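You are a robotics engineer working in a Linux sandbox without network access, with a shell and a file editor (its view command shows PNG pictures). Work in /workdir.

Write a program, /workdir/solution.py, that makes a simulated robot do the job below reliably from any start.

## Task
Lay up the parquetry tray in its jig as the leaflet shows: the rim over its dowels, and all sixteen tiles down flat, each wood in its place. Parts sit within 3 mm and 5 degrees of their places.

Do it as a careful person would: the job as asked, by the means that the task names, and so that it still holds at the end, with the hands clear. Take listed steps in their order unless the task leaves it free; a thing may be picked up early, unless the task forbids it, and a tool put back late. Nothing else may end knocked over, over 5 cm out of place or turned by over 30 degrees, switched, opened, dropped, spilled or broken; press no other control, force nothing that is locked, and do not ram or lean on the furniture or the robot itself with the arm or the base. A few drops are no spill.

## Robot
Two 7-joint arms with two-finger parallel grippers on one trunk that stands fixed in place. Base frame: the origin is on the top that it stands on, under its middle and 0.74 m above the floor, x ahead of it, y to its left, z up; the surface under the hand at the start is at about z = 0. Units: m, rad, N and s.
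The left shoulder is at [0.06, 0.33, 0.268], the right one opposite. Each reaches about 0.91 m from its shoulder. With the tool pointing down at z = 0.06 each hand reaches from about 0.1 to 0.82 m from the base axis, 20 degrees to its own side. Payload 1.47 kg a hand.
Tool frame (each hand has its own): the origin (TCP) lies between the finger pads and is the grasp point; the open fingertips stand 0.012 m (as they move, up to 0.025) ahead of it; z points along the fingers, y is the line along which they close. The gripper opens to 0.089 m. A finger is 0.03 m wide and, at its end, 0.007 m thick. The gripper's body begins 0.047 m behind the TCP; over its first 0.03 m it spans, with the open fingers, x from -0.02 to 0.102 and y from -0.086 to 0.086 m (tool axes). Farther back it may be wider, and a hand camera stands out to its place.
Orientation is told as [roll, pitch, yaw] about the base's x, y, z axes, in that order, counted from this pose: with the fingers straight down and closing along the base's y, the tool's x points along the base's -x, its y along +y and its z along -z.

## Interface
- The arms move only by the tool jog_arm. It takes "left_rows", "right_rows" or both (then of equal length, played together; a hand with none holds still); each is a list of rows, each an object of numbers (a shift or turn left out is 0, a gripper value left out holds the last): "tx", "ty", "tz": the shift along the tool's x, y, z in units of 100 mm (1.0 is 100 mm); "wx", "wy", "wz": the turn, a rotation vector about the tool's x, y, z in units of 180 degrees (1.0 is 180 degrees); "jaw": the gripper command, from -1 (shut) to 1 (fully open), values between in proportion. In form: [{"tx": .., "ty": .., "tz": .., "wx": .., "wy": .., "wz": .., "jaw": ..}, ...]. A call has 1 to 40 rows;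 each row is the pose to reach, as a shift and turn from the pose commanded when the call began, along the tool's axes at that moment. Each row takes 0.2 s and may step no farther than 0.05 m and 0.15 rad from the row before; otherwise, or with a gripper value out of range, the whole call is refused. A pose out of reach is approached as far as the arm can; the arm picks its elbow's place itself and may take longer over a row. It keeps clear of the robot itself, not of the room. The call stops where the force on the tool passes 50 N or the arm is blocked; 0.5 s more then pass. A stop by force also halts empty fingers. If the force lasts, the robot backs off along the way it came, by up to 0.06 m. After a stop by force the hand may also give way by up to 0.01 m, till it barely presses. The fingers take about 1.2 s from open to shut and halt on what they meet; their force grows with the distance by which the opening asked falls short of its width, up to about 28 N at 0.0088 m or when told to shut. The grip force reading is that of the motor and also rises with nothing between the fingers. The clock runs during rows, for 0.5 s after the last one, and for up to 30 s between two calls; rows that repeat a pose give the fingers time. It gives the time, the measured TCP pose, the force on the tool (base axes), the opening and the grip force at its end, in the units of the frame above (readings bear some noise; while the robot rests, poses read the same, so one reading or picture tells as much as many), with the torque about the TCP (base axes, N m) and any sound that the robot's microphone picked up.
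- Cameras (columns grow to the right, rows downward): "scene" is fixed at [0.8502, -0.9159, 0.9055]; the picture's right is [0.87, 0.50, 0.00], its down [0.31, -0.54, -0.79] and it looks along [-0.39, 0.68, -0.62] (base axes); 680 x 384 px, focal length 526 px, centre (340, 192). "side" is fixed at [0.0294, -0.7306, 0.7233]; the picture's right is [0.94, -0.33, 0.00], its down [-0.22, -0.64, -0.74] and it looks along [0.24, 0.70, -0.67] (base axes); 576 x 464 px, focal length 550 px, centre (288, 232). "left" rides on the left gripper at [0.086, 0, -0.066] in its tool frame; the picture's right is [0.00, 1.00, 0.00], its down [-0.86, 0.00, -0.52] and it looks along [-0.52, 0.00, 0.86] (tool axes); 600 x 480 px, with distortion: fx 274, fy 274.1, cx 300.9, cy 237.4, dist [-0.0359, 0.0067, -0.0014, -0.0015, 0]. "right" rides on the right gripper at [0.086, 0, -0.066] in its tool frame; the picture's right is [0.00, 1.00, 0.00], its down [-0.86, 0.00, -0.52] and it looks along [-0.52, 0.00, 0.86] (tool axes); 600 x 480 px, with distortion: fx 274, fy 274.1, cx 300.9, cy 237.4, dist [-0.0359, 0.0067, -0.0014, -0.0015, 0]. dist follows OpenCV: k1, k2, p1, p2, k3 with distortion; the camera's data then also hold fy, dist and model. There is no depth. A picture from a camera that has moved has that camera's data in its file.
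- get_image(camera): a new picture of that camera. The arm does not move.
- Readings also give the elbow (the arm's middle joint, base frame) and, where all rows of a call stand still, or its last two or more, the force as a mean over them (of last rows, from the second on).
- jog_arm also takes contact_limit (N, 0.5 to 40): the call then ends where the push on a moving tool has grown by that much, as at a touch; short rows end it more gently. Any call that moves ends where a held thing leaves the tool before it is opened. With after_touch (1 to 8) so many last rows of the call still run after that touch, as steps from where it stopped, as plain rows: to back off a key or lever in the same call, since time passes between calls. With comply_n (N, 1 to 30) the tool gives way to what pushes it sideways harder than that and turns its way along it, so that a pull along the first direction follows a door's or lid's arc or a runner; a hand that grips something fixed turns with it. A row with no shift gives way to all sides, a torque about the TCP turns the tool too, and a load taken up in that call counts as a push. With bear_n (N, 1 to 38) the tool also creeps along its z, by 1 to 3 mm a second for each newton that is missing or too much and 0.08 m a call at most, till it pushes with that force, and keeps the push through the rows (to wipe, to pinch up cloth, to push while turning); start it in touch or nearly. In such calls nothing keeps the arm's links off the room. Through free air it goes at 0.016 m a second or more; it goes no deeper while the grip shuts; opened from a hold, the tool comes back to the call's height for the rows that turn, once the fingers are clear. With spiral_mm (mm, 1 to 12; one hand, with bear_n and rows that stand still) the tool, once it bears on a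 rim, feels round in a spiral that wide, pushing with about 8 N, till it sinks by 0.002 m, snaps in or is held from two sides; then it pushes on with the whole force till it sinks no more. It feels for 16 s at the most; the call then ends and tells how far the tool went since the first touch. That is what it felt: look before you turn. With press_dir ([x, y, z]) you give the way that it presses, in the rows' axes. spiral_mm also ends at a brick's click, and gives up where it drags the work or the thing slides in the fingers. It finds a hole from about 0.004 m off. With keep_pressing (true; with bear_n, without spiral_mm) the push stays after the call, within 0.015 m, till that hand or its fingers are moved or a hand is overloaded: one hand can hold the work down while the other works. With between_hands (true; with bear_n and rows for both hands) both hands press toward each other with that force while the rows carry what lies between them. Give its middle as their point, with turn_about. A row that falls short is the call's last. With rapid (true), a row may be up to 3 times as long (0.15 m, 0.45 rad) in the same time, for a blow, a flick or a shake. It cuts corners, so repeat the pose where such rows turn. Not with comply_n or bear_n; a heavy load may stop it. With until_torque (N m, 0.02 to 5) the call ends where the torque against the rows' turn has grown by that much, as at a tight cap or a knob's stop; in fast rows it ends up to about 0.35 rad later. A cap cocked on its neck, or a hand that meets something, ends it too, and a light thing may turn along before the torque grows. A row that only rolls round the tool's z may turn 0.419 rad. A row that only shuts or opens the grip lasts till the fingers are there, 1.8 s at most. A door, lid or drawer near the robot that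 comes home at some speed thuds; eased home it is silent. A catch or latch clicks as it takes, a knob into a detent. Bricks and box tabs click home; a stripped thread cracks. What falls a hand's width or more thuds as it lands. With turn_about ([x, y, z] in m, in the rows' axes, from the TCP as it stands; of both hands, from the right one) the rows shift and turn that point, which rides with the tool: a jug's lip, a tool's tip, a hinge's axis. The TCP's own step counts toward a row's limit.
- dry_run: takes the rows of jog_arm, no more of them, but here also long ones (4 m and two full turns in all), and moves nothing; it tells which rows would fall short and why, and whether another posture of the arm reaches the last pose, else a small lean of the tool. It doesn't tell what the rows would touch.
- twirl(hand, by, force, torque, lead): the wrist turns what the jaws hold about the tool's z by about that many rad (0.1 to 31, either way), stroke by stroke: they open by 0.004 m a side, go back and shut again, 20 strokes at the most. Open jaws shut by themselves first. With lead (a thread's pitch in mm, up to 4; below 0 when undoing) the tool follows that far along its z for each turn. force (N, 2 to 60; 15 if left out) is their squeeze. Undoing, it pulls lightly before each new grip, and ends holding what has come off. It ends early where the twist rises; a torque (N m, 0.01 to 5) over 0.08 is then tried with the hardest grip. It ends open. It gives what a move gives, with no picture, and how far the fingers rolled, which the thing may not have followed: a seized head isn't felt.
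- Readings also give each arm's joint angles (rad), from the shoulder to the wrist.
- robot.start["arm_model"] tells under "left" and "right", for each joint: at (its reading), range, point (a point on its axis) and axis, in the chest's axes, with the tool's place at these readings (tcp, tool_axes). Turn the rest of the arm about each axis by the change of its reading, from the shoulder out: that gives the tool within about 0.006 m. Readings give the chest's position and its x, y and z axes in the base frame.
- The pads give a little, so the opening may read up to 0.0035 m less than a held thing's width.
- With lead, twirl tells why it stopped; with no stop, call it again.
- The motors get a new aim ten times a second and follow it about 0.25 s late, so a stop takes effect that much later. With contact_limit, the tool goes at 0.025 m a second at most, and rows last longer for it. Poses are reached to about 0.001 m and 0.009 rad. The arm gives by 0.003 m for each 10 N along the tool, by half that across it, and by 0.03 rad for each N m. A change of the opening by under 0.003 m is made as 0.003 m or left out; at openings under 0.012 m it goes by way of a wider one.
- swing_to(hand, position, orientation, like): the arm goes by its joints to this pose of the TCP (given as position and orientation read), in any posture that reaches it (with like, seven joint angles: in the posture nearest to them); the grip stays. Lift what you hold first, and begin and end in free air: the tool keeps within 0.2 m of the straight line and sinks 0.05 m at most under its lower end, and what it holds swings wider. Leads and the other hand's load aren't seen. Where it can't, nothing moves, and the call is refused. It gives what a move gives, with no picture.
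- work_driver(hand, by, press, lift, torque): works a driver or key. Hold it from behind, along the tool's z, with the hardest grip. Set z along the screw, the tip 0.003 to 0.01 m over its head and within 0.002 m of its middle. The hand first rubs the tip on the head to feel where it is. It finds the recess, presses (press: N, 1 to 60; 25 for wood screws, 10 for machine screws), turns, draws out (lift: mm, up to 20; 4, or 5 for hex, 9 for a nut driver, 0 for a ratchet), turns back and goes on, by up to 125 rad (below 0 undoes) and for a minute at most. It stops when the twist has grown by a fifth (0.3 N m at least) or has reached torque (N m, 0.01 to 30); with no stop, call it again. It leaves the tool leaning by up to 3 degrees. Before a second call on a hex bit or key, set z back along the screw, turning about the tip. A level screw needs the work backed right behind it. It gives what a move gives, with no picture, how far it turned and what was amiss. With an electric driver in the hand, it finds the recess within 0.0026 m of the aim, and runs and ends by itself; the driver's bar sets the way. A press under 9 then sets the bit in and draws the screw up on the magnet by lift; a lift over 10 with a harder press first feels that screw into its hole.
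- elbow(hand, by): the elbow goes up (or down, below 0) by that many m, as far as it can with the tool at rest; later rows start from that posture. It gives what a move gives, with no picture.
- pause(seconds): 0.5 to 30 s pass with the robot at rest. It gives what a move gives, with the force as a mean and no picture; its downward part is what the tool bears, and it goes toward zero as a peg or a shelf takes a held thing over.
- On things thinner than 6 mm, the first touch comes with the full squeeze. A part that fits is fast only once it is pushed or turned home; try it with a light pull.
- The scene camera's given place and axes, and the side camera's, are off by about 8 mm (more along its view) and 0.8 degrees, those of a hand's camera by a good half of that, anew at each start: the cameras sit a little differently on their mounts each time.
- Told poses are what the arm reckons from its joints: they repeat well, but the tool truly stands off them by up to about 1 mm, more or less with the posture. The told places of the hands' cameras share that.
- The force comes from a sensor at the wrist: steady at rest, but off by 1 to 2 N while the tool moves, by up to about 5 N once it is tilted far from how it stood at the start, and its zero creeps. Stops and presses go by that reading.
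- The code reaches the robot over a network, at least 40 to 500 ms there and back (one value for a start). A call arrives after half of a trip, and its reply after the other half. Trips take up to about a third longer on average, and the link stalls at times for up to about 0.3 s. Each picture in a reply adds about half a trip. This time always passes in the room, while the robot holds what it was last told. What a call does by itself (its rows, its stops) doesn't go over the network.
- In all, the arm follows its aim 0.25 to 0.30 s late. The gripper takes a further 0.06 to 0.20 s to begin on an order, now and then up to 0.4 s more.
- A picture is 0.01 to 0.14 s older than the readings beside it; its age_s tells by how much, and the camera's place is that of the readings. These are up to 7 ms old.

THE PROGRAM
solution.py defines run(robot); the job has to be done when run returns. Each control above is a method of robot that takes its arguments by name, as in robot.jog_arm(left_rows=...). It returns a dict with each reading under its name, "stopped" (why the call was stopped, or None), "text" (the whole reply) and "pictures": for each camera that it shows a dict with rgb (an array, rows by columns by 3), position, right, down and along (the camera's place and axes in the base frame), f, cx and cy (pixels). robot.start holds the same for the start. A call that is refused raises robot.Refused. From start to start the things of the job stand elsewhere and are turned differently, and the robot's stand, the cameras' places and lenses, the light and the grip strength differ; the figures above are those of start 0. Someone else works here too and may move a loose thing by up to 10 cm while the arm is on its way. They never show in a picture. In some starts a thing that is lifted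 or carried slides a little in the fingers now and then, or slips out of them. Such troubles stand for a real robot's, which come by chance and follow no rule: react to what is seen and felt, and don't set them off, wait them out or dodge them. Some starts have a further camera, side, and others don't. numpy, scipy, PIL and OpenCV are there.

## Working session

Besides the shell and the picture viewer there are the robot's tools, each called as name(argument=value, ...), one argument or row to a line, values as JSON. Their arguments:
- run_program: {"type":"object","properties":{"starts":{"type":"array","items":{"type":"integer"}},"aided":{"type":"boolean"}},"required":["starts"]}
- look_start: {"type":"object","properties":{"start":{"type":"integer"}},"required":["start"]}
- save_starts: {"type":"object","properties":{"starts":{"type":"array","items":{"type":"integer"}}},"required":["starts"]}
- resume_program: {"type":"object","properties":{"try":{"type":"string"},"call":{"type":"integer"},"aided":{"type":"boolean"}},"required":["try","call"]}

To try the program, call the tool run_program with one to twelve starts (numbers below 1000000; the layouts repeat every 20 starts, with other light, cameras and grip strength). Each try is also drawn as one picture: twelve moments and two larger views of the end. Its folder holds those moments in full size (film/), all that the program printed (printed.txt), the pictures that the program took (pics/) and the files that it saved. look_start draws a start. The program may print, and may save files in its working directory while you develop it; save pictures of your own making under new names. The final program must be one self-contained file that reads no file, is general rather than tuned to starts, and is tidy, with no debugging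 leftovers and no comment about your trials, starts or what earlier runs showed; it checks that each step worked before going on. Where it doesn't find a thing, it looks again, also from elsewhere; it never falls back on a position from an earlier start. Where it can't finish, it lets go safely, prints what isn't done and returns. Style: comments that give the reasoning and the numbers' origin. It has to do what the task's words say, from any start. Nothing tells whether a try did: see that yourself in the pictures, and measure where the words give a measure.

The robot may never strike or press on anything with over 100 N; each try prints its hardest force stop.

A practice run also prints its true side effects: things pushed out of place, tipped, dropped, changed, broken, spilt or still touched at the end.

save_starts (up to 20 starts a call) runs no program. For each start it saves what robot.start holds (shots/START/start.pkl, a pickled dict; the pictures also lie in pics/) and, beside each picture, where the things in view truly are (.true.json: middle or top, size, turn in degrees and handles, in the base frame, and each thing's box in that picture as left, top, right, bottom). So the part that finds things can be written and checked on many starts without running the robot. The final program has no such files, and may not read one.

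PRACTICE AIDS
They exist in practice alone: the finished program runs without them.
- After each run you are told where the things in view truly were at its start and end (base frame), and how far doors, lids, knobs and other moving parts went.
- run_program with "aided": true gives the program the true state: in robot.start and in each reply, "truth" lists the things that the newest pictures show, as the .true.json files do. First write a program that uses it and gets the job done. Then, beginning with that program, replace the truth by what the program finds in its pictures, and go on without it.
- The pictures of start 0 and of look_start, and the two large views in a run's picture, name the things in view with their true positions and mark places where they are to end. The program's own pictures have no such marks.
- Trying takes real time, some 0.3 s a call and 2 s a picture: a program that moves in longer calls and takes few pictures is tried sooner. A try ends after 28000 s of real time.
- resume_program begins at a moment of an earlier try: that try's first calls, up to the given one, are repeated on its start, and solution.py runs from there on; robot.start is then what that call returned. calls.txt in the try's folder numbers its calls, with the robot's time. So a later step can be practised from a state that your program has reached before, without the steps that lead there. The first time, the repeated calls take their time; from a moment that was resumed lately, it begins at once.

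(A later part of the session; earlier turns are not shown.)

```bash
cd /workdir; cat src/d_arm.py; cat src/z_dev.py
```

```text
# ------------------------------------------------------------------------------ the arms

FULL_GAP = 88.7 * MM
DOWN = np.diag([1.0, -1.0, -1.0])       # the tool pointing down, its camera toward +x
TRAVEL_Z = 0.095    # TCP height at which a held part clears the rim and dowels by 20 mm
TOUCH = 4.0         # N: well above the sensor's 1 to 2 N of error in motion
# Near 180 degrees of twist the last joint reaches its end and the arm contorts. Pointing down,
# the hand gets no nearer to its own shoulder than 0.18 m; leaning, it gains the wrist's offset.
TWIST_LIMIT = 145 * DEG
NEAREST, FARTHEST, WRIST_HEIGHT = 0.195, 0.71, 0.22
OTHER_BASE = 0.16   # the robot keeps each hand this far from the other arm's base


class Trouble(Exception):
    """A step did not work out; it may be tried again from a fresh look."""


def hand_points(gap):
    """Points on the lower surfaces of the fingers, their links, the body and the camera."""
    tip, half = tip_ahead(gap), gap / 2
    # A finger ends in a plate 7 mm thick; 7.7 mm behind its tip a block makes it 13 mm.
    layers = [(0.015, half, tip), (0.015, half + 0.0035, tip), (0.015, half + 0.007, tip),
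              (0.012, half + 0.013, tip - 0.0077), (0.016, half + 0.03, tip - 0.035)]
    points = [(x, side * y, z) for width, y, z in layers for side in (1, -1)
              for x in np.linspace(-width, width, 7)]
    points += [(x, y, -0.047) for x in (-0.02, 0, 0.02)
               for y in np.linspace(-half - 0.045, half + 0.045, 9)]
    points += [(x, y, -0.047) for x in np.linspace(0.04, 0.102, 5) for y in (-0.03, 0, 0.03)]
    return np.array(points)


class Arm:
    def __init__(self, robot, name):
        self.robot, self.name = robot, name
        self.side = 1 if name == 'left' else -1
        self.shoulder, self.other_shoulder = (
            np.add(robot.start['arm_model'][side]['point'][0], robot.start['chest position'])[:2]
            for side in ('left', 'right')[::self.side])
        self.mount, self.table, self.parked = MOUNT, None, False
        self.read(robot.start)
        self.aim, self.readings, self.arrived, self.touched = self.pose, 1, True, False

    def read(self, reply):
        turn = Rotation.from_euler('xyz', reply[self.name + '_orientation']).as_matrix()
        self.pose = frame(reply[self.name + '_position'], turn @ np.diag([-1.0, 1.0, -1.0]))
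        self.gap = reply[self.name + '_finger_gap']
        self.joints = reply[self.name + '_joint angles']
        self.force = np.array(reply[self.name + '_ft_force'])

    def look(self):
        return View(self.robot.get_image(camera=self.name)['pictures'][self.name], self)

    # Poses are planned round the shoulder, where they part into what each joint does:
    # (bearing, radius, height, sideways tilt, lean of the wrist outward, twist).

    def polar(self, pose):
        x, y = pose[:2, 3] - self.shoulder
        bearing = np.arctan2(y, x)
        turn = Rotation.from_matrix(flat(yaw=-bearing)[:3, :3] @ pose[:3, :3] @ DOWN)
        return np.r_[bearing, np.hypot(x, y), pose[2, 3], turn.as_euler('XYZ')]

    def at(self, bearing, radius, height, tilt=0.0, lean=0.0, twist=0.0):
        turn = Rotation.from_euler('XYZ', (tilt, lean, twist)).as_matrix() @ DOWN
        return flat(*self.shoulder, yaw=bearing) @ frame((radius, 0, height), turn)

    def effort(self, pose):
        """How awkward a pose is for this arm: 0 if easy, infinite if beyond it."""
        x, y = pose[:2, 3] - WRIST_HEIGHT * pose[:2, 2] - self.shoulder
        radius, twist = np.hypot(x, y), wrap(yaw_of(pose) - np.arctan2(y, x))
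        hand = apply(pose, [(0, 0, 0), MOUNT[:3, 3], (0, 0, -WRIST_HEIGHT)])[:, :2]
        room = np.linalg.norm(hand - self.other_shoulder, axis=1).min() - OTHER_BASE
        if abs(twist) > TWIST_LIMIT or not NEAREST < radius < FARTHEST or room < 0:
            return np.inf
        return ((twist / TWIST_LIMIT) ** 4 + ((radius - 0.42) / 0.25) ** 4
                + (max(0.24 - radius, 0) + max(0.08 - room, 0)) / 0.02)

    def arc(self, start, end, radius=None):
        """Steps from one pose to another round the shoulder, by way of `radius` if given."""
        corners = [self.polar(start), self.polar(end)]
        if radius:
            corners[1:1] = [np.r_[corner[0], min(corner[1], radius), corner[2:]]
                            for corner in corners]
        poses = []
        for a, b in zip(corners, corners[1:]):
            bearing, out, up, tilt, lean, twist = b - a
            shift = np.linalg.norm((bearing * max(a[1], b[1]), out, up))
            turn = np.linalg.norm((bearing + twist, abs(tilt) + abs(lean)))
            count = int(np.ceil(max(shift / 0.045, turn / 0.135, abs(twist) / 0.2)))
            poses += [self.at(*(a + (b - a) * (i + 1) / count)) for i in range(count)]
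        return poses or [end]

    def rows(self, poses, gap=None):
        rows, turn = [], np.zeros(3)
        for pose in poses:
            shift, short = np.split(twist_of(inverse(self.aim) @ pose), 2)
            # Past half a circle, a rotation vector has to go on growing instead of flipping over.
            turn = min((short + laps * 2 * np.pi * unit(short) for laps in (0, -1, 1)),
                       key=lambda vector: np.linalg.norm(vector - turn))
            values = np.r_[shift / 0.1, turn / np.pi].tolist()
            rows.append(dict(zip(('tx', 'ty', 'tz', 'wx', 'wy', 'wz'), values)))
            if gap is not None:
                rows[-1]['jaw'] = float(np.clip(2 * gap / FULL_GAP - 1, -1, 1))
        return {self.name + '_rows': rows}

    def reaches(self, poses):
        """Whether the robot itself finds nothing against passing through these poses."""
        poses = poses[::-int(np.ceil(len(poses) / 30))][::-1]
        try:
            return 'fall short' not in self.robot.dry_run(**self.rows(poses))['text']
        except self.robot.Refused:
            return False

    def jog(self, poses, gap=None, **options):
        """Play the poses in one call; return why it was stopped, if it was.

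        Rows count from the pose last commanded, which isn't told, and the joints settle up to
        1 mm off it. So `aim` keeps to the pose asked for, and drifts only slowly toward the
        readings. A touch or a press leaves it as far along as the tool got; any other stop
        starts it afresh."""
        self.parked = False
        reply = self.robot.jog_arm(**self.rows(poses, gap), **options)
        self.read(reply)
        asked, stopped = poses[-1], reply['stopped']
        self.touched = bool(stopped) and "row's line" in stopped
        if self.touched or 'bear_n' in options:
            way = unit(asked[:3, 3] - self.aim[:3, 3]) if self.touched else UP
            asked = shifted(asked, *(way * (way @ (self.pose[:3, 3] - asked[:3, 3]))))
        miss = twist_of(inverse(asked) @ self.pose)
        self.arrived = np.linalg.norm(miss[:3]) < 2.5 * MM and np.linalg.norm(miss[3:]) < 0.03
        if (stopped and not self.touched) or not self.arrived or 'spiral_mm' in options:
            self.aim, self.readings = self.pose, 1
        elif options:
            self.aim = asked
        else:
            self.readings = min(self.readings + 1, 7)
            self.aim = asked @ nudge(miss / self.readings)
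        return stopped

    def follow(self, poses, gap=None):
        """Go through free air. A call holds 40 rows, and turns of under half a circle."""
        while poses:
            turns = [np.linalg.norm(twist_of(inverse(self.aim) @ pose)[3:]) for pose in poses[:40]]
            count = next((i for i, turn in enumerate(turns) if turn > 2.9), len(turns))
            stopped = self.jog(poses[:count], gap)
            if not stopped and not self.arrived:
                stopped = self.jog(self.line(poses[count - 1]), gap)
            if stopped or not self.arrived:
                raise Trouble(stopped or f'the {self.name} arm fell short')
            poses = poses[count:]

    def line(self, end, step=0.04, start=None):
        start = self.aim if start is None else start
        way = twist_of(inverse(start) @ end)
        count = int(max(np.linalg.norm(way[:3]) / step, np.linalg.norm(way[3:]) / 0.13)) + 1
        return [start @ nudge(way * (i + 1) / count) for i in range(count)]

    def feel(self, end, limit=TOUCH, step=0.04):
        """Go slowly to a pose; return whether the hand touched something on the way."""
        stopped = self.jog(self.line(end, step), contact_limit=limit)
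        if not self.touched and (stopped or not self.arrived):
            raise Trouble(stopped or f'the {self.name} arm fell short')
        return self.touched

    def set_gap(self, gap):
        self.jog([self.aim], gap)

    def rise(self, height=TRAVEL_Z):
        """The steps straight up to that height; the first is short, to part gently."""
        if self.aim[2, 3] > height - 2 * MM:
            return []
        first = shifted(self.aim, z=min(6 * MM, height - self.aim[2, 3]))
        return [first] + self.line(shifted(self.aim, z=height - self.aim[2, 3]), start=first)

    def swing_home(self):
        """Go by the joints to the arm's own side, into a posture with the elbow straight up."""
        home = self.home()
        turn = Rotation.from_matrix(home[:3, :3] @ np.diag([-1.0, 1.0, -1.0])).as_euler('xyz')
        self.read(self.robot.swing_to(hand=self.name, position=home[:3, 3].tolist(),
                                      orientation=turn.tolist(),
                                      like=[-np.pi / 2, -0.45, 0, 2.1, 0, 1.45, 0]))
        self.aim, self.readings, self.parked = self.pose, 1, True

    def home(self):
        return self.at(self.side * np.pi / 2, 0.34, 0.34)




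# ---- dev shim
import pickle, time, traceback, os
VERBOSE = True
np.set_printoptions(precision=2, suppress=True, linewidth=200)
_F = open(os.environ.get('LOGFILE', 'log.txt'), 'w')
_S = {'t': 0, 'n': 0, 'pic': 0}
def log(*a):
    print('%4d %6.1f' % (_S['n'], _S['t']), *[('%.2f' % x) if isinstance(x, (float, np.floating)) else x for x in a], file=_F, flush=True)
class _Rec:
    def __init__(s, r):
        s.r = r; s.start = r.start; s.Refused = r.Refused; s.f = open('rec.pkl', 'wb') if not os.environ.get('LOGFILE') else open(os.devnull, 'wb'); s.dump('start', {}, r.start)
    def dump(s, name, kw, rep):
        if isinstance(rep, dict):
            rep = dict(rep); rep['pictures'] = {c: {k: v for k, v in p.items() if k != 'rgb'} for c, p in (rep.get('pictures') or {}).items()}
        pickle.dump((name, kw, rep), s.f); s.f.flush()
    def __getattr__(s, name):
        def call(**kw):
            _S['n'] += 1
            try: rep = getattr(s.r, name)(**kw)
            except s.Refused as e:
                s.dump(name, kw, str(e)); log('REFUSED', name, e); raise
            s.dump(name, kw, rep); _S['truth'] = rep.get('truth'); _S['t'] = rep.get('time_s', _S['t'])
            if name == 'dry_run' and 'short' in rep['text']: log('  dry', rep['text'][:130])
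            if name == 'jog_arm' and rep['stopped'] and 'as much as was asked' not in rep['stopped']: log('STOPPED', rep['stopped'])
            return rep
        return call
_look = Arm.look; _init = Job.__init__; _SN = open('snap.pkl', 'wb')
def _job_init(s, r): _S['job'] = s; _init(s, r)
def _look2(a):
    v = _look(a); j = _S['job']; _S['pic'] += 1; log('PIC', _S['pic'])
    pickle.dump(dict(n=_S['n'], arm=a.name, pose=a.pose, gap=a.gap, mount=a.mount, table=a.table, jig=j.jig and j.jig.pose, leaflet=j.leaflet and j.leaflet.pose,
                     laid={PLACES.index(k): p for k, p in j.laid.items()}, loose=[(p.kind, p.pose, p.wood) for p in j.loose], bare=np.packbits(j.bare)), _SN); _SN.flush()
    return v
Arm.look = _look2; Job.__init__ = _job_init
_run = run
def run(robot):
    try: _run(_Rec(robot))
    except Exception:
        log(traceback.format_exc()); print(traceback.format_exc()[-80:])

def held_truth(arm, grip):
    p = arm.pose @ inverse(grip); T = [t for t in _S.get('truth') or [] if np.linalg.norm(np.array(t['centre'])[:2] - p[:2, 3]) < 0.01 and t['centre'][2] > 0.05]
    return T and (((np.array(T[0]['centre']) - p[:3, 3]) @ arm.pose[:3, :3] / MM + (0, 0, 7)), T[0]['tilt'])
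```

```bash
cd /workdir; sed -n 1,330p src/e_job.py
```

```text
# ------------------------------------------------------------------------------- the job

WIDTH = {'tile': TILE_WIDTH, 'rail': RIM_WIDTH, 'end': RIM_WIDTH}
HEIGHT = {'tile': TILE_HEIGHT, 'rail': RIM_HEIGHT, 'end': RIM_HEIGHT}
VIEW_Z = {'tile': TRAVEL_Z, 'rail': 0.17, 'end': 0.17}      # from where the whole part is in view
APPROACH_ROOM = 14 * MM     # how much wider than a part the fingers open to go round it,
TIGHT_ROOM = 6 * MM         # at the least, where other things stand near,
RELEASE_ROOM = 4 * MM       # and to let it go
FINGER = 7 * MM             # a fingertip's thickness
# How high over a part's lower face the fingertips hold it. A tile is held by its upper 6 mm, so
# that it can sink between its neighbours till the fingertips are 2.5 mm over them.
TIPS = {'tile': 8 * MM, 'rail': 8 * MM, 'end': 8 * MM}
RELEASE_HEIGHT = TILE_HEIGHT + 2.5 * MM - TIPS['tile']
# A wood's colour in a picture over that of the table, in logarithms: its brightness, its red
# over green and its red over blue; and by how much light and shade alter each of the three.
WOODS = {'maple': (0.4, 0.21, 0.43), 'cherry': (-0.2, 0.63, 1.2), 'walnut': (-0.6, 0.44, 0.76)}
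WOOD_SPREAD = (0.2, 0.035, 0.07)
LEAFLET_STRIP = box(0, 0.025, -LEAFLET_HALF, LEAFLET_HALF)


def grips_of(kind, leans=(0,)):
    """(cost, tool pose on the part) for each way to hold it across two parallel faces.
    A leaning tool turns about the line along which it closes, and holds a tile lower down."""
    if kind == 'tile':
        spots = [(abs(along) / 0.01, along * np.cos(side), along * np.sin(side), side)
                 for side in (30 * DEG, -30 * DEG) for along in MM * np.array([0, 11, -11])]
    elif kind == 'rail':
        spots = [(abs(along) / 0.02, along, 0, 0) for along in MM * np.array([0, 25, -25, 55, -55])]
    else:
        spots = [(0, *leg_point(side, 62 * MM, RIM_WIDTH / 2), side * 120 * DEG)
                 for side in (1, -1)]
    grips = []
    for (cost, x, y, heading), flip, lean in itertools.product(spots, (0, np.pi), leans):
        tips = 2.5 * MM + 15 * MM * abs(np.sin(lean)) if lean else TIPS[kind]
        grips.append((cost + 3 * abs(lean),
                      flat(x, y, tips, heading + flip) @ nudge([0, 0, 0, 0, lean, 0])
                      @ frame((0, 0, tip_ahead(WIDTH[kind])), DOWN)))
    return grips


def hover(pose, height=TRAVEL_Z):
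    return shifted(pose, z=max(height - pose[2, 3], 0))


def clearance(points, parts):
    return min((part.distance(points) for part in parts), default=np.inf)


def overlap(a, b):
    """Whether two parts on the table would take up the same room."""
    return apart(a.pose, b.pose) < 0.25 and any(
        cv2.intersectConvexConvex(*(
            apply(part.pose, prism.start[prism.face_b[:, 2] > 0])[:, :2].astype(np.float32) / MM
            for part, prism in ((a, one), (b, other))))[0] > 300
        for one in a.prisms for other in b.prisms)


def wood_of(tile, view, others):
    """The wood whose colour a tile has, or None."""
    colour = view.colour_of(tile, others)
    if colour is None:
        return None
    red, green, blue = colour = np.log((colour + 4) / (view.arm.table + 4))
    tile.col = colour
    look = np.array([colour.mean(), red - green, red - blue])
    misses = {wood: np.linalg.norm((look - own) / WOOD_SPREAD) for wood, own in WOODS.items()}
    wood = min(misses, key=misses.get)
    return wood if misses[wood] < 7 else None


def merged_plan(views, height):
    plans = [footprints(view, height) for view in views]
    return sum(plans) / np.maximum(sum(plan != 0 for plan in plans), 1)


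class Job:
    def __init__(self, robot):
        self.robot = robot
        self.arms = [Arm(robot, 'left'), Arm(robot, 'right')]
        self.jig = self.leaflet = self.held = None
        self.jig_for = {}   # arm: the jig's pose by that arm's own reckoning
        self.loose = []     # the parts that lie about, as last seen
        self.laid = {}      # place: pose in the jig's frame
        self.bare = np.zeros(GRID.shape[:2], bool)      # where the table was last seen free

    # ---- what is where

    def tray(self):
        """The parts laid so far, in the base frame."""
        return [Part(place.kind, self.jig.pose @ pose, place.wood)
                for place, pose in self.laid.items()]

    def things(self, but=None):
        parts = [self.jig, self.leaflet] + self.tray() + self.loose
        return [part for part in parts if part is not None and part is not but]

    def survey_views(self, arm):
        """Three pictures from high up, from the arm's far side round to the other arm."""
        views = []
        for bearing in (65, 10, -45):
            self.go(arm, arm.at(arm.side * bearing * DEG, 0.3, 0.37, lean=-20 * DEG), FULL_GAP)
            views.append(arm.look())
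        return views

    def find_jig(self, plan):
        found = search(plan, [SHAPES['jig'][0].outline], np.arange(-90, 90, 2) * DEG, 0.55)
        if not found:
            raise Trouble('the jig is not to be seen')
        self.jig = Part('jig', found[0][1])

    def find_leaflet(self, plan, margin):
        """The leaflet stands behind the jig; it is taken as nearer than seen, by the margin."""
        yaws = yaw_of(self.jig.pose) + np.arange(-40, 41) * DEG
        behind = box(0.025, 0.05, -0.3, 0.3)
        found = [pose for _, pose in search(plan, [LEAFLET_STRIP], yaws, 0.55, [behind])
                 if 0.17 < apply(inverse(self.jig.pose), pose[:3, 3])[0] < 0.45]
        if found:
            self.leaflet = Part('leaflet', found[0] @ flat(-margin) @ ON_ITS_SIDE)

    def calibrate_camera(self, arm, far_views):
        views = []
        for twist, out, aside, height in ((-100, 0, 40, 0.17), (0, 30, 0, 0.12),
                                          (100, 0, -40, 0.17)):
            bearing, radius = arm.polar(self.jig.pose @ frame(axes=DOWN))[:2]
            self.go(arm, arm.at(bearing + aside * MM / radius, max(radius + out * MM, 0.21),
                                height, twist=twist * DEG))
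            views.append(arm.look())
        quality = calibrate(arm, self.jig, views + far_views)
        log('calibrated', arm.name, quality, twist_of(inverse(MOUNT) @ arm.mount) / MM,
            self.jig.pose[:2, 3] / MM, yaw_of(self.jig.pose) / MM)
        if quality < 0.6:
            raise Trouble(f'the {arm.name} camera could not be calibrated')
        self.jig_for[arm] = self.jig.pose

    def spot_parts(self, view, plans):
        """The loose parts that a picture shows."""
        matches = []
        for kind, yaws, ignored in (('end', np.arange(0, 360, 4), [HANDLE]),
                                    ('rail', np.arange(0, 180, 3), []),
                                    ('tile', np.arange(0, 180, 6), [])):
            if any(place.kind == kind and place not in self.laid for place in PLACES):
                outlines = [prism.outline for prism in SHAPES[kind]]
                matches += [(score, Part(kind, pose)) for score, pose in
                            search(plans[HEIGHT[kind]], outlines, yaws * DEG, 0.62, ignored)]
        parts = []
        for score, part in sorted(matches, key=lambda match: -match[0]):
            part.score = score
            if not any(overlap(part, other) for other in parts):
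                parts.append(part)
        others, seen = [self.jig] + self.tray() + parts, []
        for part in parts:
            # The outline hardly tells which way a rail's mitres face, nor just where it ends
            # if another lies in line with it; its edges do.
            starts = [flat(along * MM, yaw=turn) for along in (0, 8, -8, 16, -16)
                      for turn in (0, np.pi)] if part.kind == 'rail' else [flat()]
            fits = []
            for part.pose in [part.pose @ start for start in starts]:
                fits.append((fit([part], view, others), part.pose))
            quality, part.pose = max(fits, key=lambda result: result[0])
            part.range = np.linalg.norm(view.camera[:3, 3] - part.pose[:3, 3])
            part.wood = wood_of(part, view, others) if part.kind == 'tile' else None
            log("  look", part.wood or part.kind, part.pose[:2, 3] / MM, yaw_of(part.pose) / DEG,
                part.score, quality, getattr(part, 'col', ''))
            if quality > 0.72 and (part.wood or part.kind != 'tile'):
                seen.append(part)
        return seen

    def note(self, view):
        """Bring the list of loose parts up to date with what a picture shows."""
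        jig = paint([SHAPES['jig'][0].outline], self.jig.pose, GRID.shape[:2], CORNER, 3 * MM)
        plans = {height: footprints(view, height) * ~jig for height in set(HEIGHT.values())}
        known = abs(plans[TILE_HEIGHT]) > 0.5
        self.bare[known] = plans[TILE_HEIGHT][known] < 0
        seen = self.spot_parts(view, plans)
        for old in list(self.loose):
            twin = next((part for part in seen if part.kind == old.kind and overlap(part, old)),
                        None)
            if twin:
                seen.remove(twin)
                if twin.range < old.range or apart(twin.pose, old.pose) > 8 * MM:
                    vars(old).update(vars(twin))
                continue
            mask = paint([prism.outline for prism in old.prisms], old.pose, GRID.shape[:2], CORNER)
            if np.mean(plans[HEIGHT[old.kind]][mask] < -0.5) > 0.35:
                self.loose.remove(old)
        for part in seen:
            rivals = [old for old in self.loose if overlap(part, old)]
            if all(part.score > old.score for old in rivals):
                self.loose = [old for old in self.loose if old not in rivals] + [part]

    def prepare(self):
        for arm in self.arms:
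            arm.follow(arm.rise(0.35))
        for arm in self.arms:
            arm.swing_home()
        surveys = [self.survey_views(arm) for arm in self.arms]
        for arm, views in zip(self.arms, surveys):
            arm.table = table_colour(views)
        plan = merged_plan(surveys[0] + surveys[1], BOARD_TOP)
        self.find_jig(plan)
        self.find_leaflet(plan, 12 * MM)
        for arm, views in reversed(list(zip(self.arms, surveys))):
            self.calibrate_camera(arm, views)
        self.find_leaflet(merged_plan(surveys[0] + surveys[1], BOARD_TOP), 2 * MM)
        for view in surveys[0] + surveys[1]:
            self.note(view)
        log('loose', ''.join(sorted((part.wood or part.kind)[0] for part in self.loose)),
            self.leaflet and (self.leaflet.pose[:2, 3], round(yaw_of(self.leaflet.pose) / DEG)))

    def look_over(self, arm, pose):
        """Look at the surroundings of a spot from 0.3 m up, from two sides."""
        bearing, radius = arm.polar(pose @ frame(axes=DOWN))[:2]
        for twist in (-60 * DEG, 60 * DEG):
            self.go(arm, arm.at(bearing, np.clip(radius, 0.25, 0.6), 0.25, twist=twist), FULL_GAP)
            self.note(arm.look())

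    # ---- moving about

    def route(self, arm, start, end, load=np.zeros((0, 3))):
        """Steps from one raised pose to another that keep clear of the leaflet, or None."""
        points = np.vstack([hand_points(FULL_GAP), load])
        for radius in (None, 0.42, 0.3):
            poses = arm.arc(start, end, radius)
            if self.leaflet is None or all(self.leaflet.distance(apply(pose, points)) > 0
                                           for pose in poses):
                return poses
        return None

    def travel(self, arm, pose, gap=None, load=np.zeros((0, 3))):
        """Rise, and go over to a raised pose."""
        rise = arm.rise()
        way = self.route(arm, rise[-1] if rise else arm.aim, pose, load)
        if way is None:
            raise Trouble('the leaflet is in the way')
        if gap is not None:
            arm.follow(rise)
            rise = []
        arm.follow(rise + way, gap)

    def park(self, arm):
        if not arm.parked:
            self.travel(arm, arm.home())
            # Moves by the tool let the elbow wander sideways, which the third joint shows.
            if abs(arm.joints[2]) > 0.25:
                arm.swing_home()
            arm.parked = True

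    def make_room_for(self, arm):
        for other in self.arms:
            if other is not arm:
                self.park(other)
        if arm in self.jig_for:
            self.jig.pose = self.jig_for[arm]

    def go(self, arm, *where, **how):
        self.make_room_for(arm)
        self.travel(arm, *where, **how)

    def can_pass(self, arm, stations):
        """Whether the arm can visit these poses in turn, from above."""
        self.make_room_for(arm)
        poses, last = arm.rise(), hover(arm.aim)
        for station in stations:
            way = self.route(arm, last, hover(station))
            if way is None:
                return False
            poses += way[::-2][::-1] + [station, hover(station)]
            last = hover(station)
        return arm.reaches(poses)

    # ---- planning

    def entries(self, place):
        """(cost, grip, the part's pose) for each way to lower a part into its place."""
        rim = [part for part in self.tray() if part.kind != 'tile']
        fingers = hand_points(WIDTH[place.kind] + RELEASE_ROOM)
        found = []
        for (cost, grip), turn in itertools.product(
                grips_of(place.kind), (0, np.pi) if place.kind == 'tile' else (0,)):
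            poses = [self.jig.pose @ shifted(pose, z=RELEASE_HEIGHT) @ flat(yaw=turn)
                     for pose in (place.entry, place.release)]
            if place.kind != 'tile':
                found.append((cost, grip, self.jig.pose @ place.pose))
            elif clearance(np.vstack([apply(pose @ grip, fingers) for pose in poses]), rim) > MM:
                found.append((cost, grip, poses[0]))
        return found

    def opening(self, part, grip):
        """The fingers' opening to go round a part with, and the room then left outside them.
        Near other things, the room is shared between their inner and outer faces."""
        others, extra = self.things(but=part), APPROACH_ROOM
        for _ in range(2):
            gap = WIDTH[part.kind] + extra
            fingers = apply(part.pose @ grip, hand_points(gap))
            room = clearance(fingers, others) if fingers[:, 2].min() > 1.5 * MM else 0
            if room > extra / 2:
                break
            extra = max(room + extra / 2, TIGHT_ROOM)
        return gap, room

    def grasp_effort(self, arm, part, grip):
        """How awkward it is to take a part that way; infinite where the hand has no room."""
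        effort = arm.effort(part.pose @ grip) + 0.5 * arm.parked + (part is not self.wanted)
        room = self.opening(part, grip)[1] if effort < np.inf else 0
        return effort + max(6 * MM - room, 0) / (2 * MM) if room > 1 * MM else np.inf

    def first_reachable(self, options):
        """The cheapest (arm, part, grip, goal) of the options that the robot finds in reach.
        An arm that fails to get at a part in five ways is not asked about it again."""
        refused, failures = set(), collections.Counter()
        for cost, arm, part, grip, goal in sorted(options, key=lambda option: option[0]):
            stations = [part.pose @ grip, goal @ grip]
            keys = [(arm.name, station.round(3).tobytes()) for station in stations]
            if cost == np.inf or refused.intersection(keys) or failures[arm, part] > 4:
                continue
            if self.can_pass(arm, stations):
                return arm, part, grip, goal
            grasped = self.can_pass(arm, stations[:1])
            refused.add(keys[grasped])
            failures[arm, part] += not grasped
        return None

    def plan_direct(self, parts, entries):
        return self.first_reachable([
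            (cost + arm.effort(goal @ grip) + self.grasp_effort(arm, part, grip),
             arm, part, grip, goal)
            for arm in self.arms for cost, grip, goal in entries
            if arm.effort(goal @ grip) < np.inf for part in parts])

    def free_spots(self, part):
```

```bash
cd /workdir; sed -n 330,640p src/e_job.py
```

```text
    def free_spots(self, part):
        """Poses on the bare table that leave the fingers room round the part."""
        bare = self.bare.copy()
        for other in self.loose:
            bare &= ~paint([prism.outline for prism in other.prisms], other.pose, bare.shape,
                           CORNER)
        room = cv2.distanceTransform(bare.astype(np.uint8), cv2.DIST_L2, 3) * CELL
        corners = np.vstack([prism.start for prism in part.prisms])
        spots = []
        for (x, y, _), yaw in itertools.product(GRID[::16, ::16][room[::16, ::16] > 0.04],
                                                np.arange(0, 360, 45) * DEG):
            pose = flat(x, y, 0, yaw)
            outline = np.vstack([apply(pose, corners * share) for share in (0.5, 1)])
            rows, columns = np.round((outline[:, :2] - CORNER) / CELL).astype(int).T
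            if (x > 0.15 and 0.1 < abs(y) < 0.7 and x < 0.6
                    and room[rows, columns].min() > 0.022):
                spots.append(pose)
        return spots

    def plan_detour(self, parts, entries):
        """A way to move one of the parts to a free spot from which it can be laid.
        The tool may lean for that, which takes it nearer to the arm's own base."""
        grips = grips_of(parts[0].kind, np.arange(-35, 36, 5) * DEG)
        grasps = [(cost + self.grasp_effort(arm, part, grip), arm, part, grip)
                  for arm in self.arms for part in parts for cost, grip in grips]
        grasps = sorted((grasp for grasp in grasps if grasp[0] < np.inf), key=lambda g: g[0])
        ends = [(arm, grip, cost + arm.effort(goal @ grip))
                for arm in self.arms for cost, grip, goal in entries]
        ends = sorted(ends, key=lambda end: end[2])[:6]
        spots = [(min(cost + arm.effort(spot @ grip) for arm, grip, cost in ends), spot)
                 for spot in self.free_spots(parts[0])]
        spots = [(cost, spot) for cost, spot in spots if cost < np.inf]
        options = []
        for effort, arm, part, grip in [grasp for arm in self.arms for grasp in
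                                        [grasp for grasp in grasps if grasp[1] is arm][:16]]:
            hand = hand_points(WIDTH[part.kind] + APPROACH_ROOM)
            ranked = sorted(((cost + arm.effort(spot @ grip) + 3 * apart(spot, part.pose), spot)
                             for cost, spot in spots), key=lambda option: option[0])
            options += itertools.islice(
                ((effort + cost, arm, part, grip, spot) for cost, spot in ranked[:30]
                 if clearance(apply(spot @ grip, hand), self.things(but=part)) > 4 * MM), 3)
        return self.first_reachable(options)

    # ---- steps

    def fetch(self, place):
        """Take up a part for the place; return the arm, the part, its grip and its goal."""
        self.wanted = None
        for _ in range(8):
            parts = [part for part in self.loose
                     if (part.kind, part.wood) == (place.kind, place.wood)]
            if not parts:
                raise Trouble('no part for it is to be seen')
            direct = self.plan_direct(parts, self.entries(place))
            plan = direct or self.plan_detour(parts, self.entries(place))
            if plan is None:
                raise Trouble('no part for it can be reached')
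            if self.pick(*plan[:3]):
                if direct:
                    return plan
                log('detour', plan[3][:2, 3] / MM, np.arccos(-plan[2][2, 2]) / DEG)
                self.set_aside(*plan)
        raise Trouble('no part for it could be taken up')

    def pick(self, arm, part, grip):
        """Look at the part from close by, and grip it if it lies where it was expected."""
        self.wanted, width, wood = part, WIDTH[part.kind], part.wood
        expected, gap = part.pose @ grip, self.opening(part, grip)[0]
        self.go(arm, hover(expected, VIEW_Z[part.kind]), gap)
        part.range = np.inf
        self.note(arm.look())
        target = part.pose @ grip
        log('hover', arm.name, part.wood or part.kind, part.pose[:2, 3] / MM, part.range,
            twist_of(inverse(expected) @ target) / MM, gap / MM, np.arccos(-grip[2, 2]) / DEG)
        if part.range == np.inf:
            self.loose = [other for other in self.loose if other is not part]
            self.look_over(arm, part.pose)
            return False
        if (np.linalg.norm(twist_of(inverse(expected) @ target) * (1, 1, 1, .05, .05, .05)) > 7 * MM
                or part.wood != wood or self.grasp_effort(arm, part, grip) == np.inf):
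            return False
        arm.follow(arm.line(shifted(target, z=HEIGHT[part.kind] + 4 * MM)))
        if arm.feel(target):
            raise Trouble('the fingers met something on the way down')
        arm.set_gap(width - 10 * MM if part.kind == 'tile' else 0)
        log('gripped', arm.gap / MM, twist_of(inverse(target) @ arm.pose)[:3] / MM, arm.force)
        if not width - 4.5 * MM < arm.gap < width + 2 * MM:
            arm.set_gap(gap)
            raise Trouble('the fingers did not close on the part')
        self.loose.remove(part)
        self.held = arm, part, grip, part.pose
        return True

    def sight_jig(self, view, held):
        """The jig's pose as this picture has it, which takes out the posture's own error."""
        jig = Part('jig', self.jig.pose)
        quality = fit([jig], view, self.tray() + [held],
                      (1 * MM, 1 * MM, FIXED, FIXED, FIXED, 3e-3), (4, 3, 2, 2))
        log('jig', quality, twist_of(inverse(self.jig.pose) @ jig.pose)[[0, 1, 5]] / MM)
        return jig.pose

    def carry(self, arm, part, grip, goal):
        """Bring the part over its goal; return a picture, and how it truly sits in the fingers."""
        load = apply(inverse(grip), np.vstack([prism.start for prism in part.prisms]))
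        self.go(arm, hover(goal @ grip), load=load)
        view, fits = arm.look(), []
        for spread in ((2 * MM, 0.3 * MM, 0.1 * MM, 1e-3, 1e-3, 5e-3),
                       (3 * MM, 0.3 * MM, 3 * MM, 0.01, 0.1, 5e-3)):
            part.pose = arm.pose @ inverse(grip)
            fits.append((fit([part], view, (), spread, (8, 6, 4, 3, 2, 2), arm.pose), part.pose))
            log('in hand', fits[-1][0], twist_of(inverse(arm.pose) @ part.pose @ grip) / MM)
        log('truth', held_truth(arm, grip))
        quality, part.pose = fits[1] if fits[1][0] > fits[0][0] + 0.1 else fits[0]
        if quality < 0.5:
            raise Trouble('the part is not in the fingers as it should be')
        return view, inverse(part.pose) @ arm.pose

    def set_aside(self, arm, part, grip, spot):
        _, grip = self.carry(arm, part, grip, spot)
        arm.follow(arm.line(shifted(spot @ grip, z=RIM_HEIGHT + 4 * MM)))
        arm.feel(shifted(spot @ grip, z=-1.5 * MM))
        arm.set_gap(WIDTH[part.kind] + APPROACH_ROOM)
        self.held = None
        arm.follow(arm.rise())
        part.pose, part.range = spot, np.inf
        self.loose.append(part)

    def lower(self, arm, target, slack, beyond=0.0):
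        """Lower what is held to within `slack` of the target. Where it lands on an edge
        instead, feel round for the way in."""
        arm.feel(shifted(target, z=-beyond), 6)
        log('down', arm.touched, (arm.pose[:3, 3] - target[:3, 3]) / MM, arm.force)
        for _ in range(3):
            height = arm.pose[2, 3] - target[2, 3]
            if height < slack:
                return
            arm.jog([arm.aim] * 3, bear_n=6, spiral_mm=3)
            log('spiral', (arm.pose[:3, 3] - target[:3, 3]) / MM, arm.force)
            if arm.pose[2, 3] - target[2, 3] > max(height - 2 * MM, slack):
                break
        raise Trouble('it does not go down')

    def seat_rim(self, arm, place, seated):
        """Lower a rail or an end over its dowels."""
        arm.follow(arm.line(shifted(seated, z=RIM_HEIGHT + 4 * MM)))
        self.lower(arm, seated, 5 * MM, 2 * MM)
        arm.set_gap(RIM_WIDTH + APPROACH_ROOM)
        self.held = None
        arm.follow(arm.rise())
        view = arm.look()
        part = Part(place.kind, self.jig.pose @ place.pose)
        quality = fit([part], view, self.tray(), windows=(3, 2, 2))
        log('rim seen', quality, twist_of(inverse(self.jig.pose @ place.pose) @ part.pose) / MM)
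        self.laid[place] = place.pose

    def close_gap(self, arm, gap, way):
        """Move the held tile up to a wall. The play of the rim and of the tiles laid so far
        adds up to 2 mm, and the arm gives by 1 mm before it feels the wall."""
        way, start = self.jig.pose[:3, :3] @ way, arm.pose
        arm.feel(shifted(arm.aim, *((gap + 3.5 * MM) * way)), 3, 2 * MM)
        log('close', arm.touched, gap / MM, (arm.pose - start)[:3, 3] @ way / (way @ way) / MM, arm.force)
        if not arm.touched:
            arm.follow([shifted(arm.aim, *(-1 * MM * way))])
        return way

    def insert(self, arm, place, entry):
        """Sink a held tile between its neighbours, close the gaps and let it go."""
        arm.follow(arm.line(shifted(entry, z=RIM_HEIGHT - RELEASE_HEIGHT + 4 * MM)))
        for how, gap, way in place.gaps:
            if how == 'guide':
                if arm.feel(shifted(entry, z=TILE_HEIGHT - RELEASE_HEIGHT + 4 * MM)):
                    raise Trouble('the tile met the rim')
                way = self.close_gap(arm, gap, way)
                arm.follow([shifted(arm.aim, *(-0.7 * MM * way))])
                entry = shifted(arm.aim, z=entry[2, 3] - arm.aim[2, 3])
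        self.lower(arm, entry, 2.5 * MM)
        if arm.pose[2, 3] < entry[2, 3] - 1.5 * MM:
            arm.follow([shifted(arm.aim, z=1.5 * MM)])
        for how, gap, way in place.gaps:
            if how in ('open', 'slot'):
                self.close_gap(arm, gap, way)
        for how, gap, way in place.gaps:
            if how == 'guide' and place.release is place.pose:
                self.close_gap(arm, 0, way)
        arm.set_gap(TILE_WIDTH + RELEASE_ROOM)
        self.held = None

    def pushers(self, tile, way):
        """(cost, pose) for ways to set the shut fingers behind a tile that is to go that way."""
        found = []
        for normal in tile.prisms[0].normals[:4] @ tile.pose[:3, :3].T:
            facing = -normal @ unit(way)
            if facing < 0.45:
                continue
            # Pushed on the line through its middle, the tile doesn't turn.
            spot = tile.pose[:3, 3] - unit(way) * (TILE_WIDTH / 2 + FINGER + 3 * MM) / facing
            spot += (unit(way) / facing + normal) * FINGER
            along = np.cross(UP, normal)
            for aside, side in itertools.product(MM * np.array([0, 6, -6, 12, -12]), (1, -1)):
                pose = flat(*(spot + aside * along + (8.5 * MM + tip_ahead(0)) * UP),
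                            np.arctan2(side * along[1], side * along[0])) @ frame(axes=DOWN)
                found.append((abs(aside) / 0.006 + 3 * (1 - facing), pose))
        return found

    def push(self, tile, way):
        """Push a tile along the floor with the outside of the shut fingers, till it is home."""
        options = [(cost + arm.effort(pose) + 2 * arm.parked
                    + abs(wrap(yaw_of(pose) - yaw_of(arm.aim))) / 2, arm, pose)
                   for cost, pose in self.pushers(tile, way) for arm in self.arms]
        travel = way + 3 * MM * unit(way)
        for cost, arm, start in sorted(options, key=lambda option: option[0]):
            points = np.vstack([apply(shifted(start, *(share * travel)), hand_points(0))
                                for share in (0, 0.5, 1)])
            if (cost < np.inf and clearance(points, self.things(but=tile)) > 1 * MM
                    and self.can_pass(arm, [start])):
                break
        else:
            raise Trouble('there is no room to push the tile')
        above = shifted(start, z=9 * MM)
        if apart(arm.aim, above) < 0.05 and abs(wrap(yaw_of(above) - yaw_of(arm.aim))) < 0.1:
            arm.follow(arm.rise(above[2, 3] + 13 * MM))
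            arm.follow(arm.line(shifted(above, z=13 * MM)), 0)
        else:
            self.go(arm, hover(above), 0)
        if arm.gap > 3 * MM:
            arm.set_gap(0)
        arm.follow(arm.line(above))
        if arm.feel(start):
            raise Trouble('the fingers met something on the way down')
        arm.feel(shifted(start, *(travel + 6 * MM * unit(way))), TOUCH, 3 * MM)
        log('pushed', arm.touched, ((arm.pose - start)[:3, 3] - travel) @ unit(way) / MM, arm.force)
        arm.follow([shifted(arm.aim, *(-3 * MM * unit(way)))])
        return arm

    def inspect(self, arm, pose):
        """A picture from straight over a pose, as nearly as the arm's reach allows."""
        spots = [flat(*pose[:2, 3], TRAVEL_Z, yaw_of(arm.aim)) @ frame((-back, 0, 0), DOWN)
                 for back in (0.045, 0.02, 0)]
        self.go(arm, next((spot for spot in spots if arm.effort(spot) < 3), hover(arm.aim)))
        return arm.look()

    def lay(self, place):
        log('==', place)
        arm, part, grip, goal = self.fetch(place)
        view, grip = self.carry(arm, part, grip, goal)
        entry = self.jig.pose @ shifted(place.entry, z=RELEASE_HEIGHT)
        if place.kind != 'tile':
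            # An end meets the rails' mitres before its dowels, so it keeps a little outside.
            seated = place.pose @ flat(0.3 * MM * (place.kind == 'end'))
            return self.seat_rim(arm, place, self.sight_jig(view, part) @ seated @ grip)
        self.insert(arm, place, frame(entry[:3, 3], goal[:3, :3]) @ grip)
        pose = place.release
        for _ in range(3):
            way = place.way_home(pose)
            if way.any():
                arm = self.push(Part('tile', self.jig.pose @ pose), self.jig.pose[:3, :3] @ way)
            view = self.inspect(arm, self.jig.pose @ place.pose)
            tile = Part('tile', self.jig.pose @ place.pose)
            quality = fit([tile], view, self.tray(), windows=(6, 4, 3, 2, 2))
            pose = inverse(self.jig.pose) @ tile.pose
            log('tile seen', quality, (pose - place.pose)[:2, 3] / MM,
                wrap(yaw_of(pose) - yaw_of(place.pose)) / DEG, wood_of(tile, view, self.tray()))
            if quality < 0.5:
                raise Trouble('the tile is not where it should be')
            if not place.way_home(pose).any():
                break
        self.laid[place] = place.pose

    def recover(self):
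        if self.held:
            arm, part = self.held[:2]
            if abs(arm.gap - WIDTH[part.kind]) < 4 * MM:
                return self.set_aside(*self.held)
        self.held = None
        for arm in self.arms:
            if not arm.parked:
                arm.set_gap(min(arm.gap + APPROACH_ROOM, FULL_GAP))
                self.look_over(arm, arm.pose)
                return

    def run(self):
        self.prepare()
        for place in PLACES[len(self.laid):]:
            for _ in range(2):
                try:
                    self.lay(place)
                    break
                except Trouble as trouble:
                    log('TROUBLE', trouble)
                    self.recover()
            else:
                break
        for arm in self.arms:
            self.park(arm)


def run(robot):
    Job(robot).run()
```

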